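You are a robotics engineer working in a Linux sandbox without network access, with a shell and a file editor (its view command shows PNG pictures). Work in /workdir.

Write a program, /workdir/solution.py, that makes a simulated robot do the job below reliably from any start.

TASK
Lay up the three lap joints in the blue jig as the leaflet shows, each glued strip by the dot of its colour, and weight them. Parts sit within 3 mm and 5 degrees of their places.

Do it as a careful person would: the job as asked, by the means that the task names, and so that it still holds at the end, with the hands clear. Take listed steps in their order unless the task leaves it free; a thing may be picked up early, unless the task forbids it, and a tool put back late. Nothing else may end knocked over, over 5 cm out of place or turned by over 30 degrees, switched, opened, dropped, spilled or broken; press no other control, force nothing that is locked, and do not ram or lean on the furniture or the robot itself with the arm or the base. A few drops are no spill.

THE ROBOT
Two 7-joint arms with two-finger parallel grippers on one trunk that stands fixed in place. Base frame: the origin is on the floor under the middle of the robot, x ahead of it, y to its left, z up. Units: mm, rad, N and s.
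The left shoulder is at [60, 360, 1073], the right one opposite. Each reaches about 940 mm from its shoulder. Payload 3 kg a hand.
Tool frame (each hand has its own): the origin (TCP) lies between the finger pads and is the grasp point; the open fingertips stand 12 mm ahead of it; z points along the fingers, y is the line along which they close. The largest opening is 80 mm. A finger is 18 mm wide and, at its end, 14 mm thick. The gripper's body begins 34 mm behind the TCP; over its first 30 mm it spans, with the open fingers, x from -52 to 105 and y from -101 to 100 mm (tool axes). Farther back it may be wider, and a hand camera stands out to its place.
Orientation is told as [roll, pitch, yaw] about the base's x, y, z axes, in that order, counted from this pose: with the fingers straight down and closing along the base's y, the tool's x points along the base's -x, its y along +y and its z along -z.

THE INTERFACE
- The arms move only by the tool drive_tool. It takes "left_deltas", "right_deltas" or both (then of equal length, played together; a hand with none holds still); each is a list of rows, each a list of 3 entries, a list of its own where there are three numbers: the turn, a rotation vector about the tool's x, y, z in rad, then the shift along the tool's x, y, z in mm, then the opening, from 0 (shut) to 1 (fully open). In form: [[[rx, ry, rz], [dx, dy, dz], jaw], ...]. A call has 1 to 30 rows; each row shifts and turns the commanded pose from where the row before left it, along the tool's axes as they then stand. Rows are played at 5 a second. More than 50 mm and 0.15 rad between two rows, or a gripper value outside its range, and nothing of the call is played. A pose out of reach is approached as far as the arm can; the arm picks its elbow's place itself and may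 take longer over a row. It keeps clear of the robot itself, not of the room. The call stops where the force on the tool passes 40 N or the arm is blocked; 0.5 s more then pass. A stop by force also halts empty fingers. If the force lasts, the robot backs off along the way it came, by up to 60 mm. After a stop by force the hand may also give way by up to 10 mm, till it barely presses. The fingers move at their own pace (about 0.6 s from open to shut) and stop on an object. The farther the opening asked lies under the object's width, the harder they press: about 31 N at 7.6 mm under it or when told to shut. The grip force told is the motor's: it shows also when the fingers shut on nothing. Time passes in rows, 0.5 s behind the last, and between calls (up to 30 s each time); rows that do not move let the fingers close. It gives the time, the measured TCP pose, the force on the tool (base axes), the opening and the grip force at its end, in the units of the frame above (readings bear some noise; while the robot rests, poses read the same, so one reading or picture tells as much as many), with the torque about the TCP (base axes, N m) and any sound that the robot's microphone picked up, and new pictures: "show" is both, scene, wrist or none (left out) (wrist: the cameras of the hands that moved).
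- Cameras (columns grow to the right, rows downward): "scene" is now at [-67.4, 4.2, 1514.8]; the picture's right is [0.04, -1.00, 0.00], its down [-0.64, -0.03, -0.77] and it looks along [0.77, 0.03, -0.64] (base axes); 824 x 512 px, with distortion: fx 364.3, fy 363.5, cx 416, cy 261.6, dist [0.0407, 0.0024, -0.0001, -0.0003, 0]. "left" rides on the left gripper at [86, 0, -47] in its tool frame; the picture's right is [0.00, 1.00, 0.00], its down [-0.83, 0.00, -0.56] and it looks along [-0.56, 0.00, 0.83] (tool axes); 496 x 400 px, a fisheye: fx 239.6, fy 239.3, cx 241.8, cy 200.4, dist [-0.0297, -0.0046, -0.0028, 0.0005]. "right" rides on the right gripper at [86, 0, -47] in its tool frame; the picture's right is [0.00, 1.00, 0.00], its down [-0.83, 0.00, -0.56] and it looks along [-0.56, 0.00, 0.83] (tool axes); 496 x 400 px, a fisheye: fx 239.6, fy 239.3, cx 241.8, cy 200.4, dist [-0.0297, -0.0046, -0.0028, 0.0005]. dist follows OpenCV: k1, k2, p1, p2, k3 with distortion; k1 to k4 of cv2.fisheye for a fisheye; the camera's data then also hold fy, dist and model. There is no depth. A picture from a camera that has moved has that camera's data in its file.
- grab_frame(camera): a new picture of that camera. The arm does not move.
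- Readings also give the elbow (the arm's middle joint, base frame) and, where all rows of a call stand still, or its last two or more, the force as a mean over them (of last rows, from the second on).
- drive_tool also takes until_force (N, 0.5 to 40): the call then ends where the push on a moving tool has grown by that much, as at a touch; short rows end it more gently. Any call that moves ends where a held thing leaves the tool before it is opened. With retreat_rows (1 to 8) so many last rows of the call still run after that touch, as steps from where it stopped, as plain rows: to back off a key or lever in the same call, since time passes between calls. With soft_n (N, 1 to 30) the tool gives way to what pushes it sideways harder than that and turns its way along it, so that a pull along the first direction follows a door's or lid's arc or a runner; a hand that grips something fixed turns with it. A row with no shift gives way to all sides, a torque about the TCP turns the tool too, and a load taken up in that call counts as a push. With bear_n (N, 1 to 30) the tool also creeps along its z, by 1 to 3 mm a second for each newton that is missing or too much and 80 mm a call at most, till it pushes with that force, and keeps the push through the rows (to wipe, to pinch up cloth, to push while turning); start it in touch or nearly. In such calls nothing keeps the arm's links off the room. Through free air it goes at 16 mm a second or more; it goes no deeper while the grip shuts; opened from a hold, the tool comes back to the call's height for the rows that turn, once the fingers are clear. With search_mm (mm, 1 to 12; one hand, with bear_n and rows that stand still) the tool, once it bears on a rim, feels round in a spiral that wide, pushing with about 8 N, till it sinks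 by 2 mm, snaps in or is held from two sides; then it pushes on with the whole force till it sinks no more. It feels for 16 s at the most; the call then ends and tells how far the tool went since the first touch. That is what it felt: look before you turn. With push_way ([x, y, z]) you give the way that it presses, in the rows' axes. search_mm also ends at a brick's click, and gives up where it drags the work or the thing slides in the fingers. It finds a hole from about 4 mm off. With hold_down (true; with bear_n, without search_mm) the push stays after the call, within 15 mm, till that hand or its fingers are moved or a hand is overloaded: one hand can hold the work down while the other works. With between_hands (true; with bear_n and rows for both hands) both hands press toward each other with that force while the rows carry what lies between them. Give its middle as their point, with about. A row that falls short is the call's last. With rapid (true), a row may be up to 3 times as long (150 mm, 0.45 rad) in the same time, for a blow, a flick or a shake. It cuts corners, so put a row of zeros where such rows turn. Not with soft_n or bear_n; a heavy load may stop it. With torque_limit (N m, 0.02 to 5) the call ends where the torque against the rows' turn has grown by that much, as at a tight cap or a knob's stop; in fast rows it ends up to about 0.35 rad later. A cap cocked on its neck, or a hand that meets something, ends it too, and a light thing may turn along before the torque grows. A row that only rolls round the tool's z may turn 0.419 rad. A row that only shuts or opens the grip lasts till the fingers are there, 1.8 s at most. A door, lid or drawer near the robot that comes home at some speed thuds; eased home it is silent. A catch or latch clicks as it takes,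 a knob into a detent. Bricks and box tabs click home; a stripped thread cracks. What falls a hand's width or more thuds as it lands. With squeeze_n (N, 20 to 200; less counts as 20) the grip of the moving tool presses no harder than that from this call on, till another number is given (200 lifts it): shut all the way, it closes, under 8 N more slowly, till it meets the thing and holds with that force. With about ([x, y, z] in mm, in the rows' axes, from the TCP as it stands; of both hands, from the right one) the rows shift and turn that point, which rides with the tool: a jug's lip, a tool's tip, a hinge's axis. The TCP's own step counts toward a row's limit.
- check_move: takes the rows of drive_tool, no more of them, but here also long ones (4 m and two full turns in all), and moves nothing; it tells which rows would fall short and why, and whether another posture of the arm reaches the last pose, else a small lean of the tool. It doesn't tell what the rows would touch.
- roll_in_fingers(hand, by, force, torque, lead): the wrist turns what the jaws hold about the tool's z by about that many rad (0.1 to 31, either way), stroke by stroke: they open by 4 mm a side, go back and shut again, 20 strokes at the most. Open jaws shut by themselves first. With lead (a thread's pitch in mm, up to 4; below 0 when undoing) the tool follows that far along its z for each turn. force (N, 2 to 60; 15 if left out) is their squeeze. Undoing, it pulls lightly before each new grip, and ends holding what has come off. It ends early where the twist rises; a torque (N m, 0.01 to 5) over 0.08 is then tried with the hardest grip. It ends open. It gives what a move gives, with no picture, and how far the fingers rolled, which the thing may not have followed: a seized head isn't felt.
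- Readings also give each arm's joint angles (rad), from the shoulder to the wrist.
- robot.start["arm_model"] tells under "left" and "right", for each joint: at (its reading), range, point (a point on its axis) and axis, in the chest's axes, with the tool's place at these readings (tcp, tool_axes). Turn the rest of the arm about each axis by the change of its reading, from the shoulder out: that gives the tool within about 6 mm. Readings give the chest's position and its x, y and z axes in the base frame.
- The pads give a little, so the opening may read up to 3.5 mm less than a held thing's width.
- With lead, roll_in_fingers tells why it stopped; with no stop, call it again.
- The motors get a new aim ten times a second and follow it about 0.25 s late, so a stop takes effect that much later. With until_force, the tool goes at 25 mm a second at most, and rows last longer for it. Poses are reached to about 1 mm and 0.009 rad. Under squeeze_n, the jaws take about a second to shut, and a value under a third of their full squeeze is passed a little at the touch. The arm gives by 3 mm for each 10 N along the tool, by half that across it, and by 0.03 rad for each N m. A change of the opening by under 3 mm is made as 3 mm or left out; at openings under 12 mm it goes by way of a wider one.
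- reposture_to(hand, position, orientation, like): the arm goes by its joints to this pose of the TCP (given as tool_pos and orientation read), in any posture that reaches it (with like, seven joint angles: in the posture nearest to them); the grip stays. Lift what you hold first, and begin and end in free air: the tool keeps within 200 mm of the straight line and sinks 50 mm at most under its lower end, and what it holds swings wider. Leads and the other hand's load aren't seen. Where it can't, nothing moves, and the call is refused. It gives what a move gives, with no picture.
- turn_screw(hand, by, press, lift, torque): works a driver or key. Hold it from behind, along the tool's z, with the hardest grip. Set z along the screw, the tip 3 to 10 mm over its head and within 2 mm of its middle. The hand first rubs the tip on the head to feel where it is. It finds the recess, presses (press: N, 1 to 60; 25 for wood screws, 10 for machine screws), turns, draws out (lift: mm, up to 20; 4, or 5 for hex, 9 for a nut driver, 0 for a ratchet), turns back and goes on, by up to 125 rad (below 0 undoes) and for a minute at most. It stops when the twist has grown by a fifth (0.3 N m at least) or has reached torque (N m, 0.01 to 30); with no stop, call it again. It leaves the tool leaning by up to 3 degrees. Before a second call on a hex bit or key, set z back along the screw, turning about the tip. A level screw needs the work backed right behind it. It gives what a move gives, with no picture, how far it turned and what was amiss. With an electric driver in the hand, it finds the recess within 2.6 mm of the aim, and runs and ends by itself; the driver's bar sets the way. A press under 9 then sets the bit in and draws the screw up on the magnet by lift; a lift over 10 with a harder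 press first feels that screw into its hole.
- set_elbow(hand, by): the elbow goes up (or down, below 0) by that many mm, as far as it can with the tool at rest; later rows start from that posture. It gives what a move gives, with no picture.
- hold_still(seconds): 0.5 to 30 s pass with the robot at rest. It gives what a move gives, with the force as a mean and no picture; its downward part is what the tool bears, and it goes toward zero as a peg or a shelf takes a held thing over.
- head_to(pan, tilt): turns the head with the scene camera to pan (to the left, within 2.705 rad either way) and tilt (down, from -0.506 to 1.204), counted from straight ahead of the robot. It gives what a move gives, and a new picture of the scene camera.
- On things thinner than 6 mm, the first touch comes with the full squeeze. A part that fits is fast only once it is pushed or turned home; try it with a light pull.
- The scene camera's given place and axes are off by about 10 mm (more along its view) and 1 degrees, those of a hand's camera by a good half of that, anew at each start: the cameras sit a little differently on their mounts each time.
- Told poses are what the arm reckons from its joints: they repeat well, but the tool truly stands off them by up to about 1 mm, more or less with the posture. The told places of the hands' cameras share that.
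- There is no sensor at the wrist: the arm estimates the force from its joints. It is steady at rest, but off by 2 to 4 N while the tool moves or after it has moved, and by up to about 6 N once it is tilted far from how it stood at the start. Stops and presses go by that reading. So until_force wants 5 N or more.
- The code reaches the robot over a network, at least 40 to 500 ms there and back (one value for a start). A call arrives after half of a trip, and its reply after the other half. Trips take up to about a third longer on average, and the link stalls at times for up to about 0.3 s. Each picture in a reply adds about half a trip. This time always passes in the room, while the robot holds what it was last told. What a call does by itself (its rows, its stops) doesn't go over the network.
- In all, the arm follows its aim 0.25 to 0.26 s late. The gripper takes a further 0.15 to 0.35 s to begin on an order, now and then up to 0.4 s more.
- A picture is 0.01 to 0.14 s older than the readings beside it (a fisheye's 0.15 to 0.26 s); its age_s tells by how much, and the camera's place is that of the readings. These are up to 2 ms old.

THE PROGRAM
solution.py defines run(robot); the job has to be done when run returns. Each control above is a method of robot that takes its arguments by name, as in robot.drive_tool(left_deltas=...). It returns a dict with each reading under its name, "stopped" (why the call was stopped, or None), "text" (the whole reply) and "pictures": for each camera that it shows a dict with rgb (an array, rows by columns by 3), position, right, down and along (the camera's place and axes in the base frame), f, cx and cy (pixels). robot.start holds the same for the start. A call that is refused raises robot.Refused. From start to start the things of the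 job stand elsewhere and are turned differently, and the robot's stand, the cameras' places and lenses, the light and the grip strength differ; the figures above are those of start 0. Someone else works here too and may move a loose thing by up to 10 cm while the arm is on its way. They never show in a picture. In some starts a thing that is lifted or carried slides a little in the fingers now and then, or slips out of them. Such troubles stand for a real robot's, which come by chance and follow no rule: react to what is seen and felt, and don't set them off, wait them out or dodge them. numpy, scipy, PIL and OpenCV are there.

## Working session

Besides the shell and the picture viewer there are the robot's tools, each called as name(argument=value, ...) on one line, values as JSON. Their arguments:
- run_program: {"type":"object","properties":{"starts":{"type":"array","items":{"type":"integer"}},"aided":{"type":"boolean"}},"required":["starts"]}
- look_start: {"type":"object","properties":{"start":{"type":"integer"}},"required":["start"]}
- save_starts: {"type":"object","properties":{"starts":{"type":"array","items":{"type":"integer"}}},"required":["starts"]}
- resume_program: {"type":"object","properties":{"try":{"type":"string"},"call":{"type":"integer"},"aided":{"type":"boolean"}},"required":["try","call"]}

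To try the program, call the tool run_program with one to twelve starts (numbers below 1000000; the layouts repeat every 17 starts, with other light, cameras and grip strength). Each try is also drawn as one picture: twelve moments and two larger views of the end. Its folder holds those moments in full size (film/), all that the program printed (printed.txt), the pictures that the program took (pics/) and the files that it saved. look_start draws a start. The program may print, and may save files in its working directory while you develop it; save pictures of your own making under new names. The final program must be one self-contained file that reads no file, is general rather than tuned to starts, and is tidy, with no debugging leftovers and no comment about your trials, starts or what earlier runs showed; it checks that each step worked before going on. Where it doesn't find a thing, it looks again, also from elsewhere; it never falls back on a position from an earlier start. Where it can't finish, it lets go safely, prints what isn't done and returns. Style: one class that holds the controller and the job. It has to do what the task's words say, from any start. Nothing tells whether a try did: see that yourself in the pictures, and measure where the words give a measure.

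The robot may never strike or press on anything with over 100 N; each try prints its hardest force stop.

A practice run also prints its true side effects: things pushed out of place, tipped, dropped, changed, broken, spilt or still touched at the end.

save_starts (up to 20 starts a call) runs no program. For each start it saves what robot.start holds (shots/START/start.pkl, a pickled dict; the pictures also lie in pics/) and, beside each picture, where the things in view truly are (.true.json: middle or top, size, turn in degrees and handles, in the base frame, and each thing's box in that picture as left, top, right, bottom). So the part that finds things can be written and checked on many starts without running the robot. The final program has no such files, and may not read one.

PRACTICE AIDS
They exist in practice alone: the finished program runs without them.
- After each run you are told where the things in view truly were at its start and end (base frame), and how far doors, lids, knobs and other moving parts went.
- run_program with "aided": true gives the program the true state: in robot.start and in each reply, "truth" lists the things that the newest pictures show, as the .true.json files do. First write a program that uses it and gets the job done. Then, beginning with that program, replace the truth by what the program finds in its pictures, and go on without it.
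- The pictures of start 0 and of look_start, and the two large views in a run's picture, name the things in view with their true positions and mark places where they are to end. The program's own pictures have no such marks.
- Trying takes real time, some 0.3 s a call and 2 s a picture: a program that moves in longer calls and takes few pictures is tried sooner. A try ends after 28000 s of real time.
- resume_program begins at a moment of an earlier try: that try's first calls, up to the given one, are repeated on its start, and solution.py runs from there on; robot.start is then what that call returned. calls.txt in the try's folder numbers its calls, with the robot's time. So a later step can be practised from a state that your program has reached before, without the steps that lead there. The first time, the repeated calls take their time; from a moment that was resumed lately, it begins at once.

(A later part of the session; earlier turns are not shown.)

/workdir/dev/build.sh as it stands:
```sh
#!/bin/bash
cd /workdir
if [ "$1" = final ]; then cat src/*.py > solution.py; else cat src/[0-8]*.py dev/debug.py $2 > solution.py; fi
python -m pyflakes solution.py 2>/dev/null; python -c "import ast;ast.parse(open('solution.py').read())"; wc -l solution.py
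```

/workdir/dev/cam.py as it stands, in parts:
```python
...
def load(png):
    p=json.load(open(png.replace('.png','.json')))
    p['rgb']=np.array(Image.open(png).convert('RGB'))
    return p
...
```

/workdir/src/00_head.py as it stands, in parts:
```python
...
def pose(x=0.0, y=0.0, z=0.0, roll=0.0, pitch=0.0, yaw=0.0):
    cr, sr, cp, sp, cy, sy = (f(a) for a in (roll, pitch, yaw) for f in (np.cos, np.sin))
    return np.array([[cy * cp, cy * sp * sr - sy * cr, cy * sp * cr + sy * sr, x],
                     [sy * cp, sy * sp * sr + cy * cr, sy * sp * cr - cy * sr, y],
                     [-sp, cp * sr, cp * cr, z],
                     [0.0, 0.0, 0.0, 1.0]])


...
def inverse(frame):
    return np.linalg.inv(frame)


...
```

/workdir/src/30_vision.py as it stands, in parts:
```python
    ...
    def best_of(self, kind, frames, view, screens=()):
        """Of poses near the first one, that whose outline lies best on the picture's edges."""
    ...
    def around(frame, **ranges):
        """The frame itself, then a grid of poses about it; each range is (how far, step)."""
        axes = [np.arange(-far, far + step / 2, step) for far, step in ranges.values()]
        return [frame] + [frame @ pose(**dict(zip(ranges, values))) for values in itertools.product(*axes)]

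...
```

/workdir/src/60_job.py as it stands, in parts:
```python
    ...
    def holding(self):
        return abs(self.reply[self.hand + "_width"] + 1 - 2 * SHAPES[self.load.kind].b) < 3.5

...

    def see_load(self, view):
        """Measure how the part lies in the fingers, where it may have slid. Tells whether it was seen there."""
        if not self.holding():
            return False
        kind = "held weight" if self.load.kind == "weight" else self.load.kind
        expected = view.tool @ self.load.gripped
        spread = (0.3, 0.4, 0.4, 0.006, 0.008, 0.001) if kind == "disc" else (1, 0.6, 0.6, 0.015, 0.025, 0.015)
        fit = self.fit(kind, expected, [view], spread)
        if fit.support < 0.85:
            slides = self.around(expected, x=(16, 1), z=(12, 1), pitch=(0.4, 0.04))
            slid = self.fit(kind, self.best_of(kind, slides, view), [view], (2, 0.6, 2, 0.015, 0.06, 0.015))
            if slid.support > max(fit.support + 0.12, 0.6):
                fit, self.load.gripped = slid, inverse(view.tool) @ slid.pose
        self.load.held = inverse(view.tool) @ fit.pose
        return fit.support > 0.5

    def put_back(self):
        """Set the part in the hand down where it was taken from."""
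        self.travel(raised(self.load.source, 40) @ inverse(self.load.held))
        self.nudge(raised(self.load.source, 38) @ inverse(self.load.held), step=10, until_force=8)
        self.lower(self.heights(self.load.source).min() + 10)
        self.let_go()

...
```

```bash
cd /workdir && python - <<'E'
import re
s=open('src/60_job.py').read()
old=s[s.index("    def see_load(self, view):"):s.index("    def put_back(self):")]
new='''    def see_load(self, view):
        """Measure how the part lies in the fingers, where it may have slid. Tells whether it is still there."""
        if not self.holding():
            return False
        kind = "held weight" if self.load.kind == "weight" else self.load.kind
        expected = view.tool @ self.load.gripped
        spread = (0.3, 0.4, 0.4, 0.006, 0.008, 0.001) if kind == "disc" else (1, 0.6, 0.6, 0.015, 0.025, 0.015)
        fit = max((self.fit(kind, view.tool @ start, [view], spread) for start in (self.load.gripped, self.load.held)),
                  key=lambda fit: fit.support - 0.02 * np.linalg.norm(fit.pose[:3, 3] - expected[:3, 3]))
        if fit.support < 0.85:
            slides = self.around(expected, x=(16, 1), z=(12, 1), pitch=(0.4, 0.04))
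            slid = self.fit(kind, self.best_of(kind, slides, view), [view], (2, 0.6, 2, 0.015, 0.06, 0.015))
            if slid.support > max(fit.support + 0.12, 0.6):
                fit, self.load.gripped = slid, inverse(view.tool) @ slid.pose
        if fit.support > 0.4:
            self.load.held = inverse(view.tool) @ fit.pose
        return True

'''
s=s.replace(old,new)
open('src/60_job.py','w').write(s)
E
dev/build.sh; cat dev/brief.py; cat dev/mont.py
```

```text
1184 solution.py
import sys,re,glob,os
verbose='-v' in sys.argv
runs=[r for a in sys.argv[1:] if a!='-v' for r in sorted(glob.glob(f'/workdir/runs/{a}*'),key=lambda r:int(r.split('start')[1]))]
for run in runs:
    L=open(f'{run}/log.txt').read().split('\n')
    lines=['']; odd=[False]
    def add(t,o=False): lines[-1]+=t; odd[-1]|=o
    for i,l in enumerate(L):
        if l.startswith('== LAY'): lines.append(l[7:].replace('of the ','').replace('on the ','').replace(' joint','')+':'); odd.append(False)
        elif l.startswith('  TAKE') and 'FAILED' not in l:
            m=re.search(r'TAKE (\w)\w+ cost (\S+) grip \[(\S+) \S+ \S+ \| (\S+) (\S+) (\S+)\]',l); add(f' {m[1]} c{m[2]} o{float(m[3]):.0f} r{float(m[4]):.0f} p{float(m[5]):.0f} y{float(m[6]):.0f} |')
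        elif 'FAILED' in l: add(' TAKEFAIL',True)
        elif 'misfit' in l: add(' '+l.split()[1][:-1])
        elif 'NOT THERE' in l:
            touch='force on the tool changed' in l
            add(' stop' if touch else ' STOP('+l.split('NOT THERE')[1][:120]+')',not touch)
        elif 'fit ' in l and 'sup' in l and float(re.search(r'sup (\S+)',l)[1])<0.68:
            add(' <%s %s %s>'%(l.split()[0],l.split()[2],re.search(r'sup (\S+)',l)[1]),float(re.search(r'sup (\S+)',l)[1])<0.62)
        elif l.startswith('  detect'): add(' SCAN',len(lines)>1)
        elif l.startswith('  calibrated'): add(' cal'+re.search(r'res (\S+)',l)[1])
        elif l.strip().startswith('!!'): add(' '+l.strip(),True)
        elif l.strip().startswith('sunk'): add(' '+l.strip().replace('True ','').replace('False','NOT'),'False' in l)
        elif l.strip().startswith('lies'): add(' '+l.strip(),float(l.split()[1])>2.2)
        elif l and not l.startswith(' '): lines.append(l); odd.append(not l.startswith('The three'))
        if 'ound' in l and 'heard' in l: add(' SOUND',True)
    print('##',os.path.basename(run),lines[0])
    for t,o in zip(lines[1:],odd[1:]):
        if o or verbose: print('  ',t)
import sys,cv2,numpy as np
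run=sys.argv[1]; crop=None; ids=[]; cols=2; sc=1
for a in sys.argv[2:]:
    if a.startswith('c='): crop=[int(x) for x in a[2:].split(',')]
    elif a.startswith('n='): cols=int(a[2:])
    elif a.startswith('s='): sc=float(a[2:])
    else: ids.append(int(a))
ims=[cv2.imread(f'/workdir/runs/{run}/v{i:03d}.jpg') for i in ids]
if crop: ims=[cv2.putText(i[crop[1]:crop[3],crop[0]:crop[2]].copy(),str(k),(5,20),0,.6,(0,255,255),1) for i,k in zip(ims,ids)]
ims=[cv2.resize(i,None,fx=sc,fy=sc,interpolation=cv2.INTER_CUBIC if sc>1 else cv2.INTER_AREA) for i in ims]
while len(ims)%cols: ims.append(ims[0]*0)
cv2.imwrite('/workdir/dev/a.png',np.vstack([np.hstack(ims[i:i+cols]) for i in range(0,len(ims),cols)]))
```

run_program(starts=[34,35,40,42,43,45,47,48,49,50])

```text
start 34: the program ran to its end; ended at 561 s after 308 calls; force stops 0; side effects: none; picture: runs/013_start34/film.png
truly, at the start (base frame, mm): bonding jig middle [710.0, 50.0, 864.0], turned -90.0 degrees; glued aluminium strip middle [789.0, 281.0, 847.0], turned -88.0 degrees; spacer disc middle [723.0, -200.0, 847.0], turned -98.0 degrees; plain aluminium strip middle [786.0, 401.0, 847.0], turned -88.0 degrees; plunger weight middle [789.0, -209.0, 873.0], turned -98.0 degrees; glued copper strip middle [670.0, 397.0, 847.0], turned -88.0 degrees; spacer disc middle [716.0, -254.0, 847.0], turned -98.0 degrees; plain copper strip middle [731.0, 279.0, 847.0], turned -88.0 degrees; plunger weight middle [781.0, -263.0, 873.0], turned -98.0 degrees; glued laminate strip middle [728.0, 399.0, 847.0], turned -88.0 degrees; spacer disc middle [708.0, -309.0, 847.0], turned -98.0 degrees; plain laminate strip middle [673.0, 277.0, 847.0], turned -88.0 degrees; plunger weight middle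 [773.0, -318.0, 873.0], turned -98.0 degrees; guide bar middle [656.0, -246.0, 851.0], turned -98.0 degrees; parts board middle [712.0, -254.0, 853.0], turned -98.0 degrees; parts board middle [723.0, 339.0, 838.0], turned -88.0 degrees
truly, at the end (base frame, mm): bonding jig middle [710.0, 50.0, 864.0], turned -90.0 degrees; glued aluminium strip middle [660.0, 94.0, 855.0], turned -90.0 degrees; plain aluminium strip middle [659.0, 7.0, 858.0], turned -90.0 degrees; plunger weight middle [760.0, 49.0, 892.0], turned -104.0 degrees; glued copper strip middle [710.0, 94.0, 855.0], turned -90.0 degrees; plain copper strip middle [710.0, 7.0, 858.0], turned -90.0 degrees; plunger weight middle [659.0, 50.0, 892.0], turned -110.0 degrees; glued laminate strip middle [760.0, 93.0, 855.0], turned -90.0 degrees; plain laminate strip middle [760.0, 7.0, 858.0], turned -90.0 degrees; plunger weight middle [709.0, 49.0, 892.0], turned -104.0 degrees; guide bar middle [709.0, 50.0, 885.0], turned 180.0 degrees; small dumbbell middle [675.0, -549.0, 875.0], turned -90.0 degrees; small dumbbell middle [675.0, -603.0, 875.0], turned -90.0 degrees; small dumbbell middle [675.0, -657.0, 875.0], turned -90.0 degrees; ageing tube middle [754.0, -549.0, 888.0], turned -90.0 degrees; ageing tube middle [754.0, -603.0, 888.0], turned -90.0 degrees
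truly, parts that move: second island drawer slides from 0 (shut) to 360 (open) mm: 0 at the start, 0 to 0 on the way, 0 at the end
The three lap joints are laid up and weighted.

start 35: the program ran to its end; ended at 666 s after 298 calls; force stops 0; side effects: none; picture: runs/013_start35/film.png
truly, at the start (base frame, mm): bonding jig middle [710.0, 0.0, 864.0], turned -90.0 degrees; glued aluminium strip middle [771.0, 260.0, 847.0], turned -82.0 degrees; spacer disc middle [737.0, -214.0, 847.0], turned -91.0 degrees; plain aluminium strip middle [754.0, 379.0, 847.0], turned -82.0 degrees; plunger weight middle [803.0, -215.0, 873.0], turned -91.0 degrees; glued copper strip middle [640.0, 363.0, 847.0], turned -82.0 degrees; spacer disc middle [736.0, -269.0, 847.0], turned -91.0 degrees; plain copper strip middle [714.0, 252.0, 847.0], turned -82.0 degrees; plunger weight middle [802.0, -270.0, 873.0], turned -91.0 degrees; glued laminate strip middle [697.0, 371.0, 847.0], turned -82.0 degrees; spacer disc middle [735.0, -324.0, 847.0], turned -91.0 degrees; plain laminate strip middle [656.0, 244.0, 847.0], turned -82.0 degrees; plunger weight middle [801.0, -325.0, 873.0], turned -91.0 degrees; guide bar middle [676.0, -268.0, 851.0], turned -91.0 degrees; parts board middle [699.0, 311.0, 838.0], turned -82.0 degrees; parts board middle [732.0, -269.0, 853.0], turned -91.0 degrees
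truly, at the end (base frame, mm): bonding jig middle [710.0, 0.0, 864.0], turned -90.0 degrees; glued aluminium strip middle [660.0, 44.0, 855.0], turned -90.0 degrees; plain aluminium strip middle [660.0, -43.0, 858.0], turned -90.0 degrees; plunger weight middle [759.0, -1.0, 892.0], turned -73.0 degrees; glued copper strip middle [710.0, 44.0, 855.0], turned -90.0 degrees; plain copper strip middle [710.0, -43.0, 858.0], turned -90.0 degrees; plunger weight middle [659.0, -1.0, 892.0], turned -98.0 degrees; glued laminate strip middle [760.0, 44.0, 855.0], turned -90.0 degrees; plain laminate strip middle [761.0, -44.0, 858.0], turned -90.0 degrees; plunger weight middle [709.0, -1.0, 892.0], turned -97.0 degrees; guide bar middle [710.0, 0.0, 885.0], turned -180.0 degrees; small dumbbell middle [675.0, -599.0, 875.0], turned -90.0 degrees; small dumbbell middle [675.0, -653.0, 875.0], turned -90.0 degrees; small dumbbell middle [675.0, -707.0, 875.0], turned -90.0 degrees; ageing tube middle [754.0, -599.0, 888.0], turned -90.0 degrees; parts board middle [699.0, 311.0, 838.0], turned -82.0 degrees
truly, parts that move: second island drawer slides from 0 (shut) to 360 (open) mm: 0 at the start, 0 to 0 on the way, 0 at the end
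The three lap joints are laid up and weighted.

start 40: the program ran to its end; ended at 556 s after 299 calls; force stops 0; side effects: none; picture: runs/013_start40/film.png
truly, at the start (base frame, mm): bonding jig middle [710.0, -50.0, 864.0], turned -90.0 degrees; glued aluminium strip middle [743.0, 158.0, 847.0], turned -106.0 degrees; spacer disc middle [684.0, -306.0, 847.0], turned -89.0 degrees; plain aluminium strip middle [775.0, 273.0, 847.0], turned -106.0 degrees; plunger weight middle [750.0, -306.0, 873.0], turned -89.0 degrees; glued copper strip middle [664.0, 305.0, 847.0], turned -106.0 degrees; spacer disc middle [684.0, -361.0, 847.0], turned -89.0 degrees; plain copper strip middle [687.0, 174.0, 847.0], turned -106.0 degrees; plunger weight middle [750.0, -361.0, 873.0], turned -89.0 degrees; glued laminate strip middle [720.0, 289.0, 847.0], turned -106.0 degrees; spacer disc middle [685.0, -416.0, 847.0], turned -89.0 degrees; plain laminate strip middle [631.0, 189.0, 847.0], turned -106.0 degrees; plunger weight middle [751.0, -416.0, 873.0], turned -89.0 degrees; guide bar middle [624.0, -362.0, 851.0], turned -89.0 degrees; parts board middle [697.0, 233.0, 838.0], turned -106.0 degrees; parts board middle [680.0, -361.0, 853.0], turned -89.0 degrees
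truly, at the end (base frame, mm): bonding jig middle [710.0, -50.0, 864.0], turned -90.0 degrees; glued aluminium strip middle [660.0, -6.0, 855.0], turned -90.0 degrees; plain aluminium strip middle [660.0, -93.0, 858.0], turned -90.0 degrees; plunger weight middle [759.0, -51.0, 892.0], turned -71.0 degrees; glued copper strip middle [710.0, -6.0, 855.0], turned -89.0 degrees; plain copper strip middle [710.0, -94.0, 858.0], turned -90.0 degrees; plunger weight middle [659.0, -51.0, 892.0], turned -95.0 degrees; glued laminate strip middle [760.0, -6.0, 855.0], turned -90.0 degrees; plain laminate strip middle [760.0, -94.0, 858.0], turned -90.0 degrees; plunger weight middle [709.0, -51.0, 892.0], turned -88.0 degrees; guide bar middle [709.0, -50.0, 885.0], turned -180.0 degrees; small dumbbell middle [675.0, -649.0, 875.0], turned -90.0 degrees; parts board middle [680.0, -362.0, 853.0], turned -89.0 degrees; small dumbbell middle [675.0, -703.0, 875.0], turned -90.0 degrees; ageing tube middle [754.0, -649.0, 888.0], turned -90.0 degrees; small dumbbell middle [675.0, -757.0, 875.0], turned -90.0 degrees
truly, parts that move: second island drawer slides from 0 (shut) to 360 (open) mm: 0 at the start, 0 to 0 on the way, 0 at the end
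The three lap joints are laid up and weighted.

start 42: the program ran to its end; ended at 566 s after 295 calls; force stops 0; side effects: none; picture: runs/013_start42/film.png
truly, at the start (base frame, mm): bonding jig middle [710.0, -50.0, 864.0], turned -90.0 degrees; glued aluminium strip middle [752.0, 201.0, 847.0], turned -90.0 degrees; spacer disc middle [690.0, -296.0, 847.0], turned -83.0 degrees; plain aluminium strip middle [752.0, 321.0, 847.0], turned -90.0 degrees; plunger weight middle [755.0, -288.0, 873.0], turned -83.0 degrees; glued copper strip middle [636.0, 321.0, 847.0], turned -90.0 degrees; spacer disc middle [697.0, -351.0, 847.0], turned -83.0 degrees; plain copper strip middle [694.0, 201.0, 847.0], turned -90.0 degrees; plunger weight middle [762.0, -343.0, 873.0], turned -83.0 degrees; glued laminate strip middle [694.0, 321.0, 847.0], turned -90.0 degrees; spacer disc middle [703.0, -406.0, 847.0], turned -83.0 degrees; plain laminate strip middle [636.0, 201.0, 847.0], turned -90.0 degrees; plunger weight middle [769.0, -397.0, 873.0], turned -83.0 degrees; guide bar middle [637.0, -358.0, 851.0], turned -83.0 degrees; parts board middle [688.0, 261.0, 838.0], turned -90.0 degrees; parts board middle [693.0, -351.0, 853.0], turned -83.0 degrees
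truly, at the end (base frame, mm): bonding jig middle [710.0, -50.0, 864.0], turned -90.0 degrees; glued aluminium strip middle [660.0, -7.0, 855.0], turned -90.0 degrees; plain aluminium strip middle [660.0, -93.0, 858.0], turned -90.0 degrees; plunger weight middle [659.0, -51.0, 892.0], turned -90.0 degrees; glued copper strip middle [710.0, -6.0, 855.0], turned -90.0 degrees; plain copper strip middle [711.0, -94.0, 858.0], turned -90.0 degrees; plunger weight middle [759.0, -51.0, 892.0], turned -65.0 degrees; glued laminate strip middle [760.0, -6.0, 855.0], turned -90.0 degrees; plain laminate strip middle [760.0, -94.0, 858.0], turned -90.0 degrees; plunger weight middle [709.0, -50.0, 892.0], turned -82.0 degrees; guide bar middle [709.0, -50.0, 885.0], turned 0.0 degrees; small dumbbell middle [675.0, -649.0, 875.0], turned -90.0 degrees; small dumbbell middle [675.0, -703.0, 875.0], turned -90.0 degrees; parts board middle [693.0, -351.0, 853.0], turned -83.0 degrees; ageing tube middle [754.0, -649.0, 888.0], turned -90.0 degrees; parts board middle [688.0, 261.0, 838.0], turned -90.0 degrees
truly, parts that move: second island drawer slides from 0 (shut) to 360 (open) mm: 0 at the start, 0 to 0 on the way, 0 at the end
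The three lap joints are laid up and weighted.

start 43: the program ran to its end; ended at 597 s after 305 calls; force stops 0; side effects: none; picture: runs/013_start43/film.png
truly, at the start (base frame, mm): bonding jig middle [710.0, -100.0, 864.0], turned -90.0 degrees; glued aluminium strip middle [779.0, 161.0, 847.0], turned -83.0 degrees; spacer disc middle [740.0, -342.0, 847.0], turned -93.0 degrees; plain aluminium strip middle [763.0, 280.0, 847.0], turned -83.0 degrees; plunger weight middle [806.0, -346.0, 873.0], turned -93.0 degrees; glued copper strip middle [648.0, 265.0, 847.0], turned -83.0 degrees; spacer disc middle [737.0, -397.0, 847.0], turned -93.0 degrees; plain copper strip middle [721.0, 153.0, 847.0], turned -83.0 degrees; plunger weight middle [803.0, -401.0, 873.0], turned -93.0 degrees; glued laminate strip middle [705.0, 272.0, 847.0], turned -83.0 degrees; spacer disc middle [734.0, -452.0, 847.0], turned -93.0 degrees; plain laminate strip middle [663.0, 146.0, 847.0], turned -83.0 degrees; plunger weight middle [800.0, -456.0, 873.0], turned -93.0 degrees; guide bar middle [677.0, -394.0, 851.0], turned -93.0 degrees; parts board middle [707.0, 212.0, 838.0], turned -83.0 degrees; parts board middle [733.0, -397.0, 853.0], turned -93.0 degrees
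truly, at the end (base frame, mm): bonding jig middle [710.0, -100.0, 864.0], turned -90.0 degrees; glued aluminium strip middle [660.0, -56.0, 855.0], turned -90.0 degrees; plain aluminium strip middle [660.0, -144.0, 858.0], turned -90.0 degrees; plunger weight middle [659.0, -101.0, 892.0], turned -98.0 degrees; glued copper strip middle [710.0, -56.0, 855.0], turned -90.0 degrees; spacer disc middle [660.0, -182.0, 855.0], turned -15.0 degrees; plain copper strip middle [710.0, -144.0, 858.0], turned -90.0 degrees; plunger weight middle [759.0, -101.0, 892.0], turned -67.0 degrees; glued laminate strip middle [759.0, -56.0, 855.0], turned -90.0 degrees; plain laminate strip middle [760.0, -144.0, 858.0], turned -89.0 degrees; plunger weight middle [710.0, -100.0, 892.0], turned -81.0 degrees; guide bar middle [710.0, -101.0, 885.0], turned -180.0 degrees; small dumbbell middle [675.0, -699.0, 875.0], turned -90.0 degrees; parts board middle [733.0, -397.0, 853.0], turned -93.0 degrees; small dumbbell middle [675.0, -753.0, 875.0], turned -90.0 degrees
truly, parts that move: second island drawer slides from 0 (shut) to 360 (open) mm: 0 at the start, 0 to 0 on the way, 0 at the end
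The three lap joints are laid up and weighted.

start 45: the program ran to its end; ended at 515 s after 290 calls; force stops 0; side effects: none; picture: runs/013_start45/film.png
truly, at the start (base frame, mm): bonding jig middle [710.0, 50.0, 864.0], turned -90.0 degrees; glued aluminium strip middle [745.0, 301.0, 847.0], turned -98.0 degrees; spacer disc middle [693.0, -168.0, 847.0], turned -85.0 degrees; plain aluminium strip middle [762.0, 420.0, 847.0], turned -98.0 degrees; plunger weight middle [759.0, -163.0, 873.0], turned -85.0 degrees; glued copper strip middle [647.0, 436.0, 847.0], turned -98.0 degrees; spacer disc middle [697.0, -223.0, 847.0], turned -85.0 degrees; plain copper strip middle [687.0, 309.0, 847.0], turned -98.0 degrees; plunger weight middle [763.0, -218.0, 873.0], turned -85.0 degrees; glued laminate strip middle [704.0, 428.0, 847.0], turned -98.0 degrees; spacer disc middle [702.0, -278.0, 847.0], turned -85.0 degrees; plain laminate strip middle [630.0, 317.0, 847.0], turned -98.0 degrees; plunger weight middle [768.0, -272.0, 873.0], turned -85.0 degrees; guide bar middle [638.0, -228.0, 851.0], turned -85.0 degrees; parts board middle [693.0, -223.0, 853.0], turned -85.0 degrees; parts board middle [690.0, 370.0, 838.0], turned -98.0 degrees
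truly, at the end (base frame, mm): bonding jig middle [710.0, 50.0, 864.0], turned -90.0 degrees; glued aluminium strip middle [660.0, 94.0, 855.0], turned -90.0 degrees; plain aluminium strip middle [660.0, 6.0, 858.0], turned -90.0 degrees; plunger weight middle [659.0, 49.0, 892.0], turned -103.0 degrees; glued copper strip middle [710.0, 94.0, 855.0], turned -90.0 degrees; plain copper strip middle [710.0, 7.0, 858.0], turned -90.0 degrees; plunger weight middle [759.0, 49.0, 892.0], turned -92.0 degrees; glued laminate strip middle [760.0, 94.0, 855.0], turned -90.0 degrees; spacer disc middle [760.0, -32.0, 855.0], turned -42.0 degrees; plain laminate strip middle [761.0, 6.0, 858.0], turned -90.0 degrees; plunger weight middle [709.0, 50.0, 892.0], turned -96.0 degrees; guide bar middle [710.0, 50.0, 885.0], turned -180.0 degrees; small dumbbell middle [675.0, -549.0, 875.0], turned -90.0 degrees; small dumbbell middle [675.0, -603.0, 875.0], turned -90.0 degrees; small dumbbell middle [675.0, -657.0, 875.0], turned -90.0 degrees; parts board middle [690.0, 370.0, 838.0], turned -98.0 degrees
truly, parts that move: second island drawer slides from 0 (shut) to 360 (open) mm: 0 at the start, 0 to 0 on the way, 0 at the end
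The three lap joints are laid up and weighted.

start 47: the program ran to its end; ended at 688 s after 313 calls; force stops 0; side effects: none; picture: runs/013_start47/film.png
truly, at the start (base frame, mm): bonding jig middle [760.0, 0.0, 864.0], turned -90.0 degrees; glued aluminium strip middle [829.0, 232.0, 847.0], turned -88.0 degrees; spacer disc middle [800.0, -236.0, 847.0], turned -95.0 degrees; plain aluminium strip middle [825.0, 352.0, 847.0], turned -88.0 degrees; plunger weight middle [866.0, -242.0, 873.0], turned -95.0 degrees; glued copper strip middle [709.0, 349.0, 847.0], turned -88.0 degrees; spacer disc middle [795.0, -290.0, 847.0], turned -95.0 degrees; plain copper strip middle [771.0, 230.0, 847.0], turned -88.0 degrees; plunger weight middle [860.0, -296.0, 873.0], turned -95.0 degrees; glued laminate strip middle [767.0, 350.0, 847.0], turned -88.0 degrees; spacer disc middle [790.0, -345.0, 847.0], turned -95.0 degrees; plain laminate strip middle [713.0, 229.0, 847.0], turned -88.0 degrees; plunger weight middle [855.0, -351.0, 873.0], turned -95.0 degrees; guide bar middle [735.0, -285.0, 851.0], turned -95.0 degrees; parts board middle [763.0, 290.0, 838.0], turned -88.0 degrees; small dumbbell middle [725.0, -653.0, 875.0], turned -90.0 degrees
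truly, at the end (base frame, mm): bonding jig middle [760.0, 0.0, 864.0], turned -90.0 degrees; glued aluminium strip middle [709.0, 44.0, 855.0], turned -90.0 degrees; plain aluminium strip middle [797.0, 257.0, 839.0], turned -95.0 degrees; plunger weight middle [866.0, -242.0, 873.0], turned -95.0 degrees; glued copper strip middle [760.0, 44.0, 855.0], turned -90.0 degrees; spacer disc middle [710.0, -81.0, 855.0], turned -13.0 degrees; plain copper strip middle [760.0, -43.0, 858.0], turned -90.0 degrees; plunger weight middle [860.0, -296.0, 873.0], turned -95.0 degrees; glued laminate strip middle [810.0, 44.0, 855.0], turned -90.0 degrees; spacer disc middle [809.0, -81.0, 855.0], turned -85.0 degrees; plain laminate strip middle [810.0, -43.0, 858.0], turned -90.0 degrees; plunger weight middle [855.0, -351.0, 873.0], turned -95.0 degrees; guide bar middle [735.0, -285.0, 851.0], turned -95.0 degrees; small dumbbell middle [725.0, -599.0, 875.0], turned -90.0 degrees; small dumbbell middle [725.0, -653.0, 875.0], turned -90.0 degrees
truly, parts that move: second island drawer slides from 0 (shut) to 360 (open) mm: 0 at the start, 0 to 0 on the way, 0 at the end
Stopped: the plain silver strip could not be laid.
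Not done: plain silver strip, guide bar, weight on the green joint, weight on the orange joint, weight on the silver joint

start 48: the program ran to its end; ended at 505 s after 293 calls; force stops 1, the hardest at 40 N; side effects: none; picture: runs/013_start48/film.png
truly, at the start (base frame, mm): bonding jig middle [710.0, -50.0, 864.0], turned -90.0 degrees; glued aluminium strip middle [741.0, 151.0, 847.0], turned -92.0 degrees; spacer disc middle [721.0, -267.0, 847.0], turned -87.0 degrees; plain aluminium strip middle [746.0, 271.0, 847.0], turned -92.0 degrees; plunger weight middle [787.0, -263.0, 873.0], turned -87.0 degrees; glued copper strip middle [630.0, 276.0, 847.0], turned -92.0 degrees; spacer disc middle [724.0, -322.0, 847.0], turned -87.0 degrees; plain copper strip middle [683.0, 154.0, 847.0], turned -92.0 degrees; plunger weight middle [790.0, -318.0, 873.0], turned -87.0 degrees; glued laminate strip middle [688.0, 273.0, 847.0], turned -92.0 degrees; spacer disc middle [728.0, -377.0, 847.0], turned -87.0 degrees; plain laminate strip middle [625.0, 156.0, 847.0], turned -92.0 degrees; plunger weight middle [793.0, -373.0, 873.0], turned -87.0 degrees; guide bar middle [664.0, -325.0, 851.0], turned -87.0 degrees; parts board middle [680.0, 214.0, 838.0], turned -92.0 degrees; parts board middle [720.0, -322.0, 853.0], turned -87.0 degrees
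truly, at the end (base frame, mm): bonding jig middle [710.0, -50.0, 864.0], turned -90.0 degrees; glued aluminium strip middle [660.0, -6.0, 855.0], turned -90.0 degrees; plain aluminium strip middle [660.0, -94.0, 858.0], turned -90.0 degrees; plunger weight middle [709.0, -51.0, 892.0], turned -93.0 degrees; glued copper strip middle [710.0, -6.0, 855.0], turned -90.0 degrees; plain copper strip middle [710.0, -94.0, 858.0], turned -90.0 degrees; plunger weight middle [760.0, -51.0, 892.0], turned -63.0 degrees; glued laminate strip middle [761.0, -6.0, 855.0], turned -90.0 degrees; spacer disc middle [760.0, -132.0, 855.0], turned -39.0 degrees; plain laminate strip middle [760.0, -94.0, 858.0], turned -90.0 degrees; plunger weight middle [659.0, -50.0, 892.0], turned -81.0 degrees; guide bar middle [710.0, -50.0, 885.0], turned 180.0 degrees; small dumbbell middle [675.0, -649.0, 875.0], turned -90.0 degrees; small dumbbell middle [675.0, -703.0, 875.0], turned -90.0 degrees; ageing tube middle [754.0, -649.0, 888.0], turned -90.0 degrees; small dumbbell middle [675.0, -757.0, 875.0], turned -90.0 degrees
truly, parts that move: second island drawer slides from 0 (shut) to 360 (open) mm: 0 at the start, 0 to 0 on the way, 0 at the end
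The three lap joints are laid up and weighted.

start 49: the program ran to its end; ended at 510 s after 291 calls; force stops 0; side effects: none; picture: runs/013_start49/film.png
truly, at the start (base frame, mm): bonding jig middle [710.0, -100.0, 864.0], turned -90.0 degrees; glued aluminium strip middle [746.0, 105.0, 847.0], turned -94.0 degrees; spacer disc middle [708.0, -344.0, 847.0], turned -72.0 degrees; plain aluminium strip middle [753.0, 225.0, 847.0], turned -94.0 degrees; plunger weight middle [771.0, -324.0, 873.0], turned -72.0 degrees; glued copper strip middle [638.0, 232.0, 847.0], turned -94.0 degrees; spacer disc middle [724.0, -397.0, 847.0], turned -72.0 degrees; plain copper strip middle [688.0, 109.0, 847.0], turned -94.0 degrees; plunger weight middle [787.0, -377.0, 873.0], turned -72.0 degrees; glued laminate strip middle [695.0, 228.0, 847.0], turned -94.0 degrees; spacer disc middle [741.0, -449.0, 847.0], turned -72.0 degrees; plain laminate strip middle [630.0, 112.0, 847.0], turned -94.0 degrees; plunger weight middle [804.0, -429.0, 873.0], turned -72.0 degrees; guide bar middle [667.0, -415.0, 851.0], turned -72.0 degrees; parts board middle [686.0, 169.0, 838.0], turned -94.0 degrees; parts board middle [720.0, -398.0, 853.0], turned -72.0 degrees
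truly, at the end (base frame, mm): bonding jig middle [710.0, -100.0, 864.0], turned -90.0 degrees; glued aluminium strip middle [660.0, -56.0, 855.0], turned -90.0 degrees; plain aluminium strip middle [660.0, -144.0, 858.0], turned -90.0 degrees; plunger weight middle [760.0, -101.0, 892.0], turned -67.0 degrees; glued copper strip middle [710.0, -56.0, 855.0], turned -90.0 degrees; plain copper strip middle [710.0, -144.0, 858.0], turned -90.0 degrees; plunger weight middle [710.0, -101.0, 892.0], turned -91.0 degrees; glued laminate strip middle [760.0, -56.0, 855.0], turned -90.0 degrees; plain laminate strip middle [760.0, -144.0, 858.0], turned -90.0 degrees; plunger weight middle [659.0, -100.0, 892.0], turned -73.0 degrees; guide bar middle [710.0, -100.0, 885.0], turned 0.0 degrees; small dumbbell middle [675.0, -699.0, 875.0], turned -90.0 degrees; parts board middle [721.0, -398.0, 853.0], turned -72.0 degrees; small dumbbell middle [675.0, -753.0, 875.0], turned -90.0 degrees
truly, parts that move: second island drawer slides from 0 (shut) to 360 (open) mm: 0 at the start, 0 to 0 on the way, 0 at the end
The three lap joints are laid up and weighted.

start 50: the program ran to its end; ended at 547 s after 293 calls; force stops 0; side effects: none; picture: runs/013_start50/film.png
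truly, at the start (base frame, mm): bonding jig middle [760.0, 0.0, 864.0], turned -90.0 degrees; glued aluminium strip middle [796.0, 226.0, 847.0], turned -87.0 degrees; spacer disc middle [765.0, -215.0, 847.0], turned -87.0 degrees; plain aluminium strip middle [788.0, 346.0, 847.0], turned -87.0 degrees; plunger weight middle [831.0, -211.0, 873.0], turned -87.0 degrees; glued copper strip middle [673.0, 339.0, 847.0], turned -87.0 degrees; spacer disc middle [768.0, -270.0, 847.0], turned -87.0 degrees; plain copper strip middle [738.0, 223.0, 847.0], turned -87.0 degrees; plunger weight middle [834.0, -266.0, 873.0], turned -87.0 degrees; glued laminate strip middle [731.0, 342.0, 847.0], turned -87.0 degrees; spacer disc middle [772.0, -324.0, 847.0], turned -87.0 degrees; plain laminate strip middle [680.0, 219.0, 847.0], turned -87.0 degrees; plunger weight middle [837.0, -320.0, 873.0], turned -87.0 degrees; guide bar middle [708.0, -273.0, 851.0], turned -87.0 degrees; parts board middle [728.0, 282.0, 838.0], turned -87.0 degrees; parts board middle [764.0, -270.0, 853.0], turned -87.0 degrees
truly, at the end (base frame, mm): bonding jig middle [760.0, 0.0, 864.0], turned -90.0 degrees; glued aluminium strip middle [711.0, 44.0, 855.0], turned -90.0 degrees; plain aluminium strip middle [711.0, -44.0, 858.0], turned -90.0 degrees; plunger weight middle [760.0, 1.0, 892.0], turned -93.0 degrees; glued copper strip middle [760.0, 44.0, 855.0], turned -90.0 degrees; plain copper strip middle [760.0, -43.0, 858.0], turned -90.0 degrees; plunger weight middle [811.0, 1.0, 892.0], turned -111.0 degrees; glued laminate strip middle [810.0, 44.0, 855.0], turned -90.0 degrees; plain laminate strip middle [810.0, -44.0, 858.0], turned -90.0 degrees; plunger weight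 middle [710.0, 0.0, 892.0], turned -93.0 degrees; guide bar middle [760.0, 0.0, 885.0], turned -180.0 degrees; small dumbbell middle [725.0, -599.0, 875.0], turned -90.0 degrees; small dumbbell middle [725.0, -653.0, 875.0], turned -90.0 degrees; small dumbbell middle [725.0, -707.0, 875.0], turned -90.0 degrees
truly, parts that move: second island drawer slides from 0 (shut) to 360 (open) mm: 0 at the start, 0 to 0 on the way, 0 at the end
The three lap joints are laid up and weighted.
```

```bash
cd /workdir && python dev/brief.py 013
```

```text
## 013_start34  cal0.23 SCAN cal0.15 SCAN
   disc orange: r c4.6 o0 r0 p-0 y0 | 0.3 stop stop sunk NOT 10.4 10.4 1.9 0.7 stop stop sunk NOT 10.2 10.2 3.2 0.7 stop sunk -0.6 -0.6 lies 0.3
   guide bar: r c1.5 o0 r0 p-0 y0 | <v88 bar 0.65> 1.3 <v90 bar 0.66> 0.6 <v91 bar 0.67> <v91 bar 0.60> sunk -0.5 0.2 lies 0.4
   weight green: r c2.6 o-0 r0 p-10 y0 | 0.7 <v98 held 0.54> <v98 held 0.60> <v98 held 0.51> sunk 0.9 0.9 lies 0.7
   weight orange: r c0.2 o0 r0 p-0 y0 | 0.7 <v105 held 0.58> <v105 held 0.58> <v105 held 0.58> sunk 0.7 0.7 lies 1.1
## 013_start35  cal0.22 SCAN cal0.15 SCAN
   plain green strip: l c11.7 o-6 r0 p-10 y0 | !!slid v58 [-0.61 -0.46 1.22 | 0.0 -0.4 -0.0] 0.4 stop sunk 0.5 1.0 lies 1.3
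   weight orange: r c0.2 o0 r0 p-0 y0 | 0.7 <v98 held 0.61> <v98 held 0.61> sunk 0.2 0.2 lies 0.8
## 013_start40  cal0.11 SCAN cal0.16 SCAN
   glued green strip: SCAN l c4.2 o22 r0 p-0 y180 | 0.6 sunk -0.7 -0.1 lies 1.0
## 013_start42  cal0.16 SCAN cal0.19 SCAN
   glued silver strip: l c2.2 o14 r0 p-0 y180 | <v30 strip 0.38> <v30 strip 0.38> !!slid v30 [-9.97 0.45 -4.20 | -0.1 -13.6 0.3] 0.3 stop stop sunk 0.2 1.2 lies 1.2
   disc green: r c3.2 o0 r0 p-0 y0 | <v40 disc 0.60> 0.5 sunk -0.1 -0.1 lies 0.4
   weight green: r c0.0 o0 r0 p-0 y0 | <v88 bar 0.66> 1.0 0.7 stop <v91 held 0.67> <v91 held 0.41> sunk 0.4 0.4 lies 1.0
   weight orange: r c0.1 o0 r0 p-0 y0 | 0.8 <v98 held 0.53> <v98 held 0.53> <v98 held 0.53> sunk 0.7 0.7 lies 1.3
   weight silver: r c0.2 o0 r0 p-0 y0 | 0.6 <v105 held 0.51> sunk 0.7 0.7 lies 0.9
## 013_start43  cal0.25 SCAN cal0.17 SCAN
   plain silver strip: l c6.9 o14 r0 p-5 y0 | STOP( stopped in row 14 (left hand): the held thing left the tool; the commanded pose is now the measured one ) SCAN r c3.8 o14 r0 p-5 y180 | 0.3 <v79 strip 0.65> <v79 strip 0.65> sunk -0.5 -0.3 lies 0.8
   weight orange: r c0.1 o0 r0 p-0 y0 | <v97 held 0.17> <v97 held 0.17> !!slid v97 [-4.55 -0.30 -13.64 | 0.2 -2.2 -0.0] !!slid v98 [5.55 0.78 -5.08 | -0.6 3.2 0.0] 2.0 0.4 <v100 held 0.64> <v100 held 0.65> <v100 held 0.64> sunk 0.5 0.5 lies 0.7
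## 013_start45  cal0.17 SCAN cal0.15 SCAN
   weight green: r c2.6 o-0 r0 p-10 y0 | 1.8 0.2 <v90 held 0.63> <v90 held 0.49> <v90 held 0.53> sunk 0.8 0.8 lies 1.4
   weight orange: r c0.2 o0 r0 p-0 y0 | <v95 held 0.67> 0.7 <v97 held 0.58> <v97 held 0.56> <v97 held 0.55> sunk 0.5 0.5 lies 1.4
   weight silver: r c0.2 o0 r0 p-0 y0 | <v102 held 0.66> 0.2 <v103 held 0.65> <v103 held 0.61> <v103 held 0.61> sunk 0.9 0.9 lies 1.2
## 013_start47  cal0.17 SCAN cal0.17 SCAN
   glued silver strip: l c2.3 o14 r0 p-0 y180 | stop stop TAKEFAIL SCAN l c2.3 o14 r0 p-0 y180 | stop TAKEFAIL SCAN l c2.3 o14 r0 p-0 y180 | 0.2 sunk -0.3 -0.3 lies 1.2
   disc green: r c8.6 o-1 r0 p-10 y0 | STOP( stopped in row 6 (right hand): the held thing left the tool; the commanded pose is now the measured one ) SCAN r c1.8 o-1 r0 p-5 y0 | 0.6 sunk 0.2 0.2 lies 0.6
   plain silver strip: l c4.8 o14 r0 p-0 y0 | STOP( stopped in row 11 (left hand): the held thing left the tool; the commanded pose is now the measured one ) SCAN l c3.2 o14 r0 p-0 y0 | stop TAKEFAIL SCAN l c3.2 o14 r0 p-0 y0 | stop TAKEFAIL SCAN l c3.1 o14 r0 p-0 y0 | stop TAKEFAIL SCAN l c3.2 o14 r0 p-0 y0 | stop TAKEFAIL SCAN l c3.2 o14 r0 p-0 y0 | stop TAKEFAIL SCAN l c3.1 o14 r0 p-0 y0 | stop TAKEFAIL SCAN
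   Stopped: the plain silver strip could not be laid.
   Not done: plain silver strip, guide bar, weight on the green joint, weight on the orange joint, weight on the silver joint
## 013_start48  cal0.15 SCAN cal0.13 SCAN
   plain green strip: r c2.1 o14 r0 p-0 y180 | STOP( stopped in row 1 (right hand): the force on the tool passed its limit at 40 N (the readings are from after the ) STOP( stopped in row 2 (right hand): the held thing left the tool; the commanded pose is now the measured one ) <v61 strip 0.56> <v61 strip 0.67> 0.5 <v62 strip 0.47> sunk 0.1 0.2 lies 0.3
## 013_start49  cal0.17 SCAN cal0.14 SCAN
   plain green strip: r c2.2 o14 r0 p-0 y180 | <v60 strip 0.59> 0.5 <v61 strip 0.56> sunk -0.1 0.3 lies 0.3
   guide bar: r c1.9 o0 r0 p-0 y0 | <v79 bar 0.63> <v79 bar 0.63> <v79 bar 0.60> <v80 bar 0.66> <v81 bar 0.65> 0.8 <v82 bar 0.57> <v82 bar 0.57> sunk 0.1 0.3 lies 0.2
   weight orange: r c0.2 o0 r0 p-0 y0 | 0.5 <v96 held 0.58> <v96 held 0.60> <v96 held 0.58> sunk 1.1 1.1 lies 0.5
   weight silver: r c0.2 o0 r0 p-0 y0 | 0.0 stop <v103 held 0.61> <v103 held 0.59> <v103 held 0.56> sunk 0.8 0.8 lies 1.0
## 013_start50  cal0.15 SCAN cal0.15 SCAN
   weight green: r c5.9 o-0 r0 p-15 y0 | 0.9 <v90 held 0.54> <v90 held 0.56> <v90 held 0.53> sunk 1.3 1.3 lies 1.4
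   weight orange: r c1.4 o-0 r0 p-5 y0 | 0.3 <v97 held 0.54> <v97 held 0.56> sunk 0.7 0.7 lies 1.3
```

```bash
cd /workdir && grep -n "LAY plain green" -A48 runs/013_start48/log.txt | cut -c1-260
```

```text
253:== LAY plain green strip
254-  TAKE right cost 2.1 grip [14.00 0.00 4.20 | 0.0 -0.0 180.0] spins 0 0 part [625.58 154.32 847.19 | 0.0 0.0 -92.0]
255-   t268.3 r [660.00 -133.50 929.60 | 0.2 -10.2 83.9] miss [-0.3 -0.6 -0.7  0.   0.   0. ] F [0.8, -0.3, -0.7] w 32.6 sp 178  
256-   t270.6 r [624.60 140.60 929.90 | 0.0 0.1 87.8] miss [-0.5  0.3 -0.4  0.   2.  -4.6] F [0.7, 0.0, -0.6] w 32.6 sp 49  
257-    v57 fit strip [625.79 156.23 846.57 | -0.0 -0.0 -92.3] d [-0.92 0.14 -0.62 | -0.0 -0.0 -0.4] sup 1.00 [1. 1. 1. 1. 1.]
258-   t274.2 r [625.10 141.90 873.00 | -0.1 -0.0 87.8] miss [ 0.  -0.4 -0.3 -2.   0.  -4.6] F [0.3, -0.4, 0.0] w 32.6 sp 52  
259-    v58 fit strip [625.77 157.06 846.50 | 0.0 -0.2 -92.3] d [0.17 -0.05 -0.07 | 0.0 -0.2 0.0] sup 0.90 [1.  1.  0.5 1.  1. ]
260-   t276.0 r [625.20 143.00 862.40 | -0.1 -0.0 87.8] miss [ 0.1 -0.3  0.1 -2.   0.  -4.6] F [0.4, -0.6, 0.0] w 32.6 sp 51  
261-   t278.0 r [624.70 142.80 850.30 | -0.1 -0.0 87.8] miss [-0.4 -0.5  0.  -2.   0.  -4.6] F [-0.1, -0.6, 0.1] w 32.6 sp 51  
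262-   t278.8 r [624.40 142.80 850.30 | 0.0 -0.0 87.8] miss [0. 0. 0. 0. 0. 0.] F [0.1, -1.2, 0.1] w 24.1 sp 51 NOT THERE stopped in row 1 (right hand): the force on the tool passed its limit at 40 N (the readings are from after the 
263-   t279.6 r [624.50 143.00 860.90 | 0.0 -0.0 87.8] miss [0. 0. 0. 0. 0. 0.] F [-0.6, -1.2, -1.3] w 24.1 sp 51 NOT THERE stopped in row 2 (right hand): the held thing left the tool; the commanded pose is now the measured one 
264-  taken
265-   t283.2 r [759.80 -108.10 929.00 | 0.1 -0.1 89.6] miss [-0.4  0.3  0.3  2.  -2.  -5.1] F [0.0, 0.1, -0.6] w 24.1 sp 60  
266-    v59 fit strip [760.00 -94.42 924.22 | -0.0 1.3 -90.5] d [0.23 0.03 -0.88 | 0.1 1.3 -0.6] sup 0.83 [1.  0.9 1.  0.5 0.8]
267-    v59 fit strip [760.00 -94.42 924.22 | -0.0 1.3 -90.5] d [0.23 0.03 -0.88 | 0.1 1.3 -0.6] sup 0.83 [1.  0.9 1.  0.5 0.8]
268-    v59 fit strip [759.94 -96.05 923.25 | -0.0 0.6 -90.4] d [-0.14 -0.03 0.15 | 0.1 0.6 -0.4] sup 0.93 [1.  1.  1.  1.  0.6]
269-    v59 fit close jig [710.35 -50.05 854.10 | 0.1 -0.0 -90.1] d [-0.17 0.07 0.04 | 0.1 -0.0 0.0] sup 0.91 27
270-   t286.7 r [760.20 -107.20 879.20 | 0.2 1.5 90.6] miss [ 0.   0.2 -0.5  4.  -0.2  3.2] F [-0.1, 0.2, 0.1] w 24.1 sp 60  
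271-    v60 fit strip [760.10 -93.56 874.37 | -0.1 -1.0 -90.0] d [0.54 -0.04 -0.97 | 0.1 0.5 -0.5] sup 0.80 [1. 1. 1. 0. 1.]
272-    v60 fit strip [760.14 -93.37 873.95 | -0.0 -1.2 -90.0] d [0.12 -0.03 -0.51 | 0.1 -1.0 -0.0] sup 0.82 [1.  1.  1.  0.1 1. ]
273-    v60 fit strip [760.16 -95.86 873.68 | -0.1 -2.1 -90.0] d [-3.16 -0.01 0.53 | 0.0 4.0 -0.6] sup 0.72 [1.  1.  1.  0.1 0.5]
274-    v60 fit close jig [710.31 -50.16 854.44 | 0.0 -0.1 -90.0] d [0.11 -0.04 0.34 | 0.0 -0.1 0.0] sup 0.86 23
275-   t288.5 r [759.90 -108.10 876.50 | 0.2 0.5 90.6] miss [-0.3  0.3 -0.2  4.   0.3  3.2] F [-0.7, 0.5, 0.0] w 24.1 sp 62  
276-    v61 fit strip [760.07 -94.01 872.05 | -0.2 0.1 -89.7] d [-0.03 0.04 -0.72 | 0.1 0.6 -0.3] sup 0.56 [1.  0.9 0.1 0.1 0.6]
277-    v61 fit strip [760.13 -94.72 870.80 | 0.0 -0.4 -90.1] d [0.34 0.09 -0.58 | 0.1 -0.1 -0.0] sup 0.80 [1.  1.  1.  0.1 0.9]
278-    v61 fit strip [760.15 -96.29 870.77 | -0.2 -0.1 -90.0] d [0.24 0.09 -0.02 | 0.1 0.4 -0.6] sup 0.67 [1.  1.  1.  0.1 0.2]
279-    v61 fit close jig [710.32 -50.46 854.24 | 0.0 -0.1 -90.0] d [0.30 0.02 -0.20 | 0.0 -0.1 0.0] sup 0.84 23
280-      misfit 0.59 [0.52 -0.21 12.06 | 0.0 -0.4 -0.1]
281-   t292.1 r [760.50 -107.20 864.40 | 0.1 0.1 90.7] miss [ 0.3  1.2  2.   2.  -6.7  5.2] F [-1.7, 0.3, 3.3] w 24.1 sp 62  
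282-    v62 fit strip [760.34 -92.53 860.01 | -0.0 0.3 -90.0] d [-0.37 0.03 -0.56 | 0.1 0.4 -0.7] sup 0.47 [1.  1.  0.  0.  0.4]
283-    v62 fit strip [760.21 -93.61 858.89 | 0.1 0.1 -89.9] d [0.03 -0.20 0.30 | -0.1 0.1 0.0] sup 0.76 [1.  1.  0.9 0.  0.9]
284-    v62 fit strip [760.27 -94.03 859.34 | -0.1 0.6 -90.0] d [0.13 -0.06 -0.22 | 0.0 -1.5 -0.7] sup 0.76 [1.  1.  0.9 0.  0.9]
285-      sunk True 0.1 0.2
286-   t294.7 r [760.30 -107.20 864.20 | 0.1 0.1 90.7] miss [ 0.1  1.2  1.8  2.  -6.7  5.2] F [-1.1, -1.8, 0.1] w 34.3 sp 62  
287-   t296.5 r [760.00 -108.60 902.40 | 0.0 0.3 90.3] miss [-0.2 -0.2 -0.   0.  -2.7 -1.8] F [1.3, 0.0, 0.1] w 34.3 sp 62  
288-    v63 fit close jig [710.11 -50.05 854.41 | 0.1 -0.1 -90.1] d [-0.42 -0.21 0.17 | 0.1 -0.1 -0.1] sup 0.81 31
289-    v63 fit strip [760.11 -93.74 859.07 | -0.2 0.2 -90.2] d [-0.11 0.05 0.16 | -0.2 0.2 -0.1] sup 0.78 [1.  1.  1.  0.  0.9]
290-      lies 0.3
291-== LAY plain orange strip
292-  TAKE right cost 4.3 grip [18.00 0.00 4.94 | 0.0 -5.0 180.0] spins 0 0 part [683.57 152.30 847.39 | 0.0 0.0 -91.9]
293-   t299.6 r [682.40 133.80 930.50 | -0.1 -4.9 87.8] miss [-0.6 -0.5  1.  -2.   2.3 -5.5] F [0.6, -1.6, -1.1] w 34.3 sp 22  
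294-    v64 fit strip [684.05 154.25 847.15 | 0.0 0.1 -92.3] d [0.04 0.42 -0.25 | 0.0 0.1 -0.3] sup 1.00 [1. 1. 1. 1. 1.]
295-   t303.1 r [683.80 135.30 874.00 | -0.1 -5.0 87.9] miss [-0.2 -1.   0.5 -2.   0.3 -3.5] F [-0.2, 0.1, -0.8] w 34.3 sp 23  
296-    v65 fit strip [684.06 154.39 847.02 | -0.0 -0.0 -92.2] d [-0.15 -0.00 -0.13 | -0.0 -0.0 0.0] sup 1.00 [1. 1. 1. 1. 1.]
297-   t304.9 r [682.80 137.10 863.90 | -0.1 -5.0 87.9] miss [-0.2 -0.2  1.4 -2.   0.3 -3.5] F [-0.2, 0.1, -0.2] w 34.3 sp 22  
298-   t306.9 r [683.40 135.40 851.20 | -0.1 -5.0 87.9] miss [-0.6 -0.9  0.7 -2.   0.3 -3.5] F [0.1, 1.0, -0.3] w 34.3 sp 23  
299-   t308.0 r [683.40 135.40 851.20 | -0.1 -5.0 87.9] miss [-0.6 -0.9  0.7 -2.   0.3 -3.5] F [-0.6, 1.0, 0.7] w 24.1 sp 23  
300-   t310.0 r [683.40 136.30 891.00 | 0.0 -4.9 87.9] miss [-0.6 -0.   0.5  0.   1.3 -3.5] F [-0.8, -0.2, -1.2] w 24.1 sp 22  
301-  taken
```

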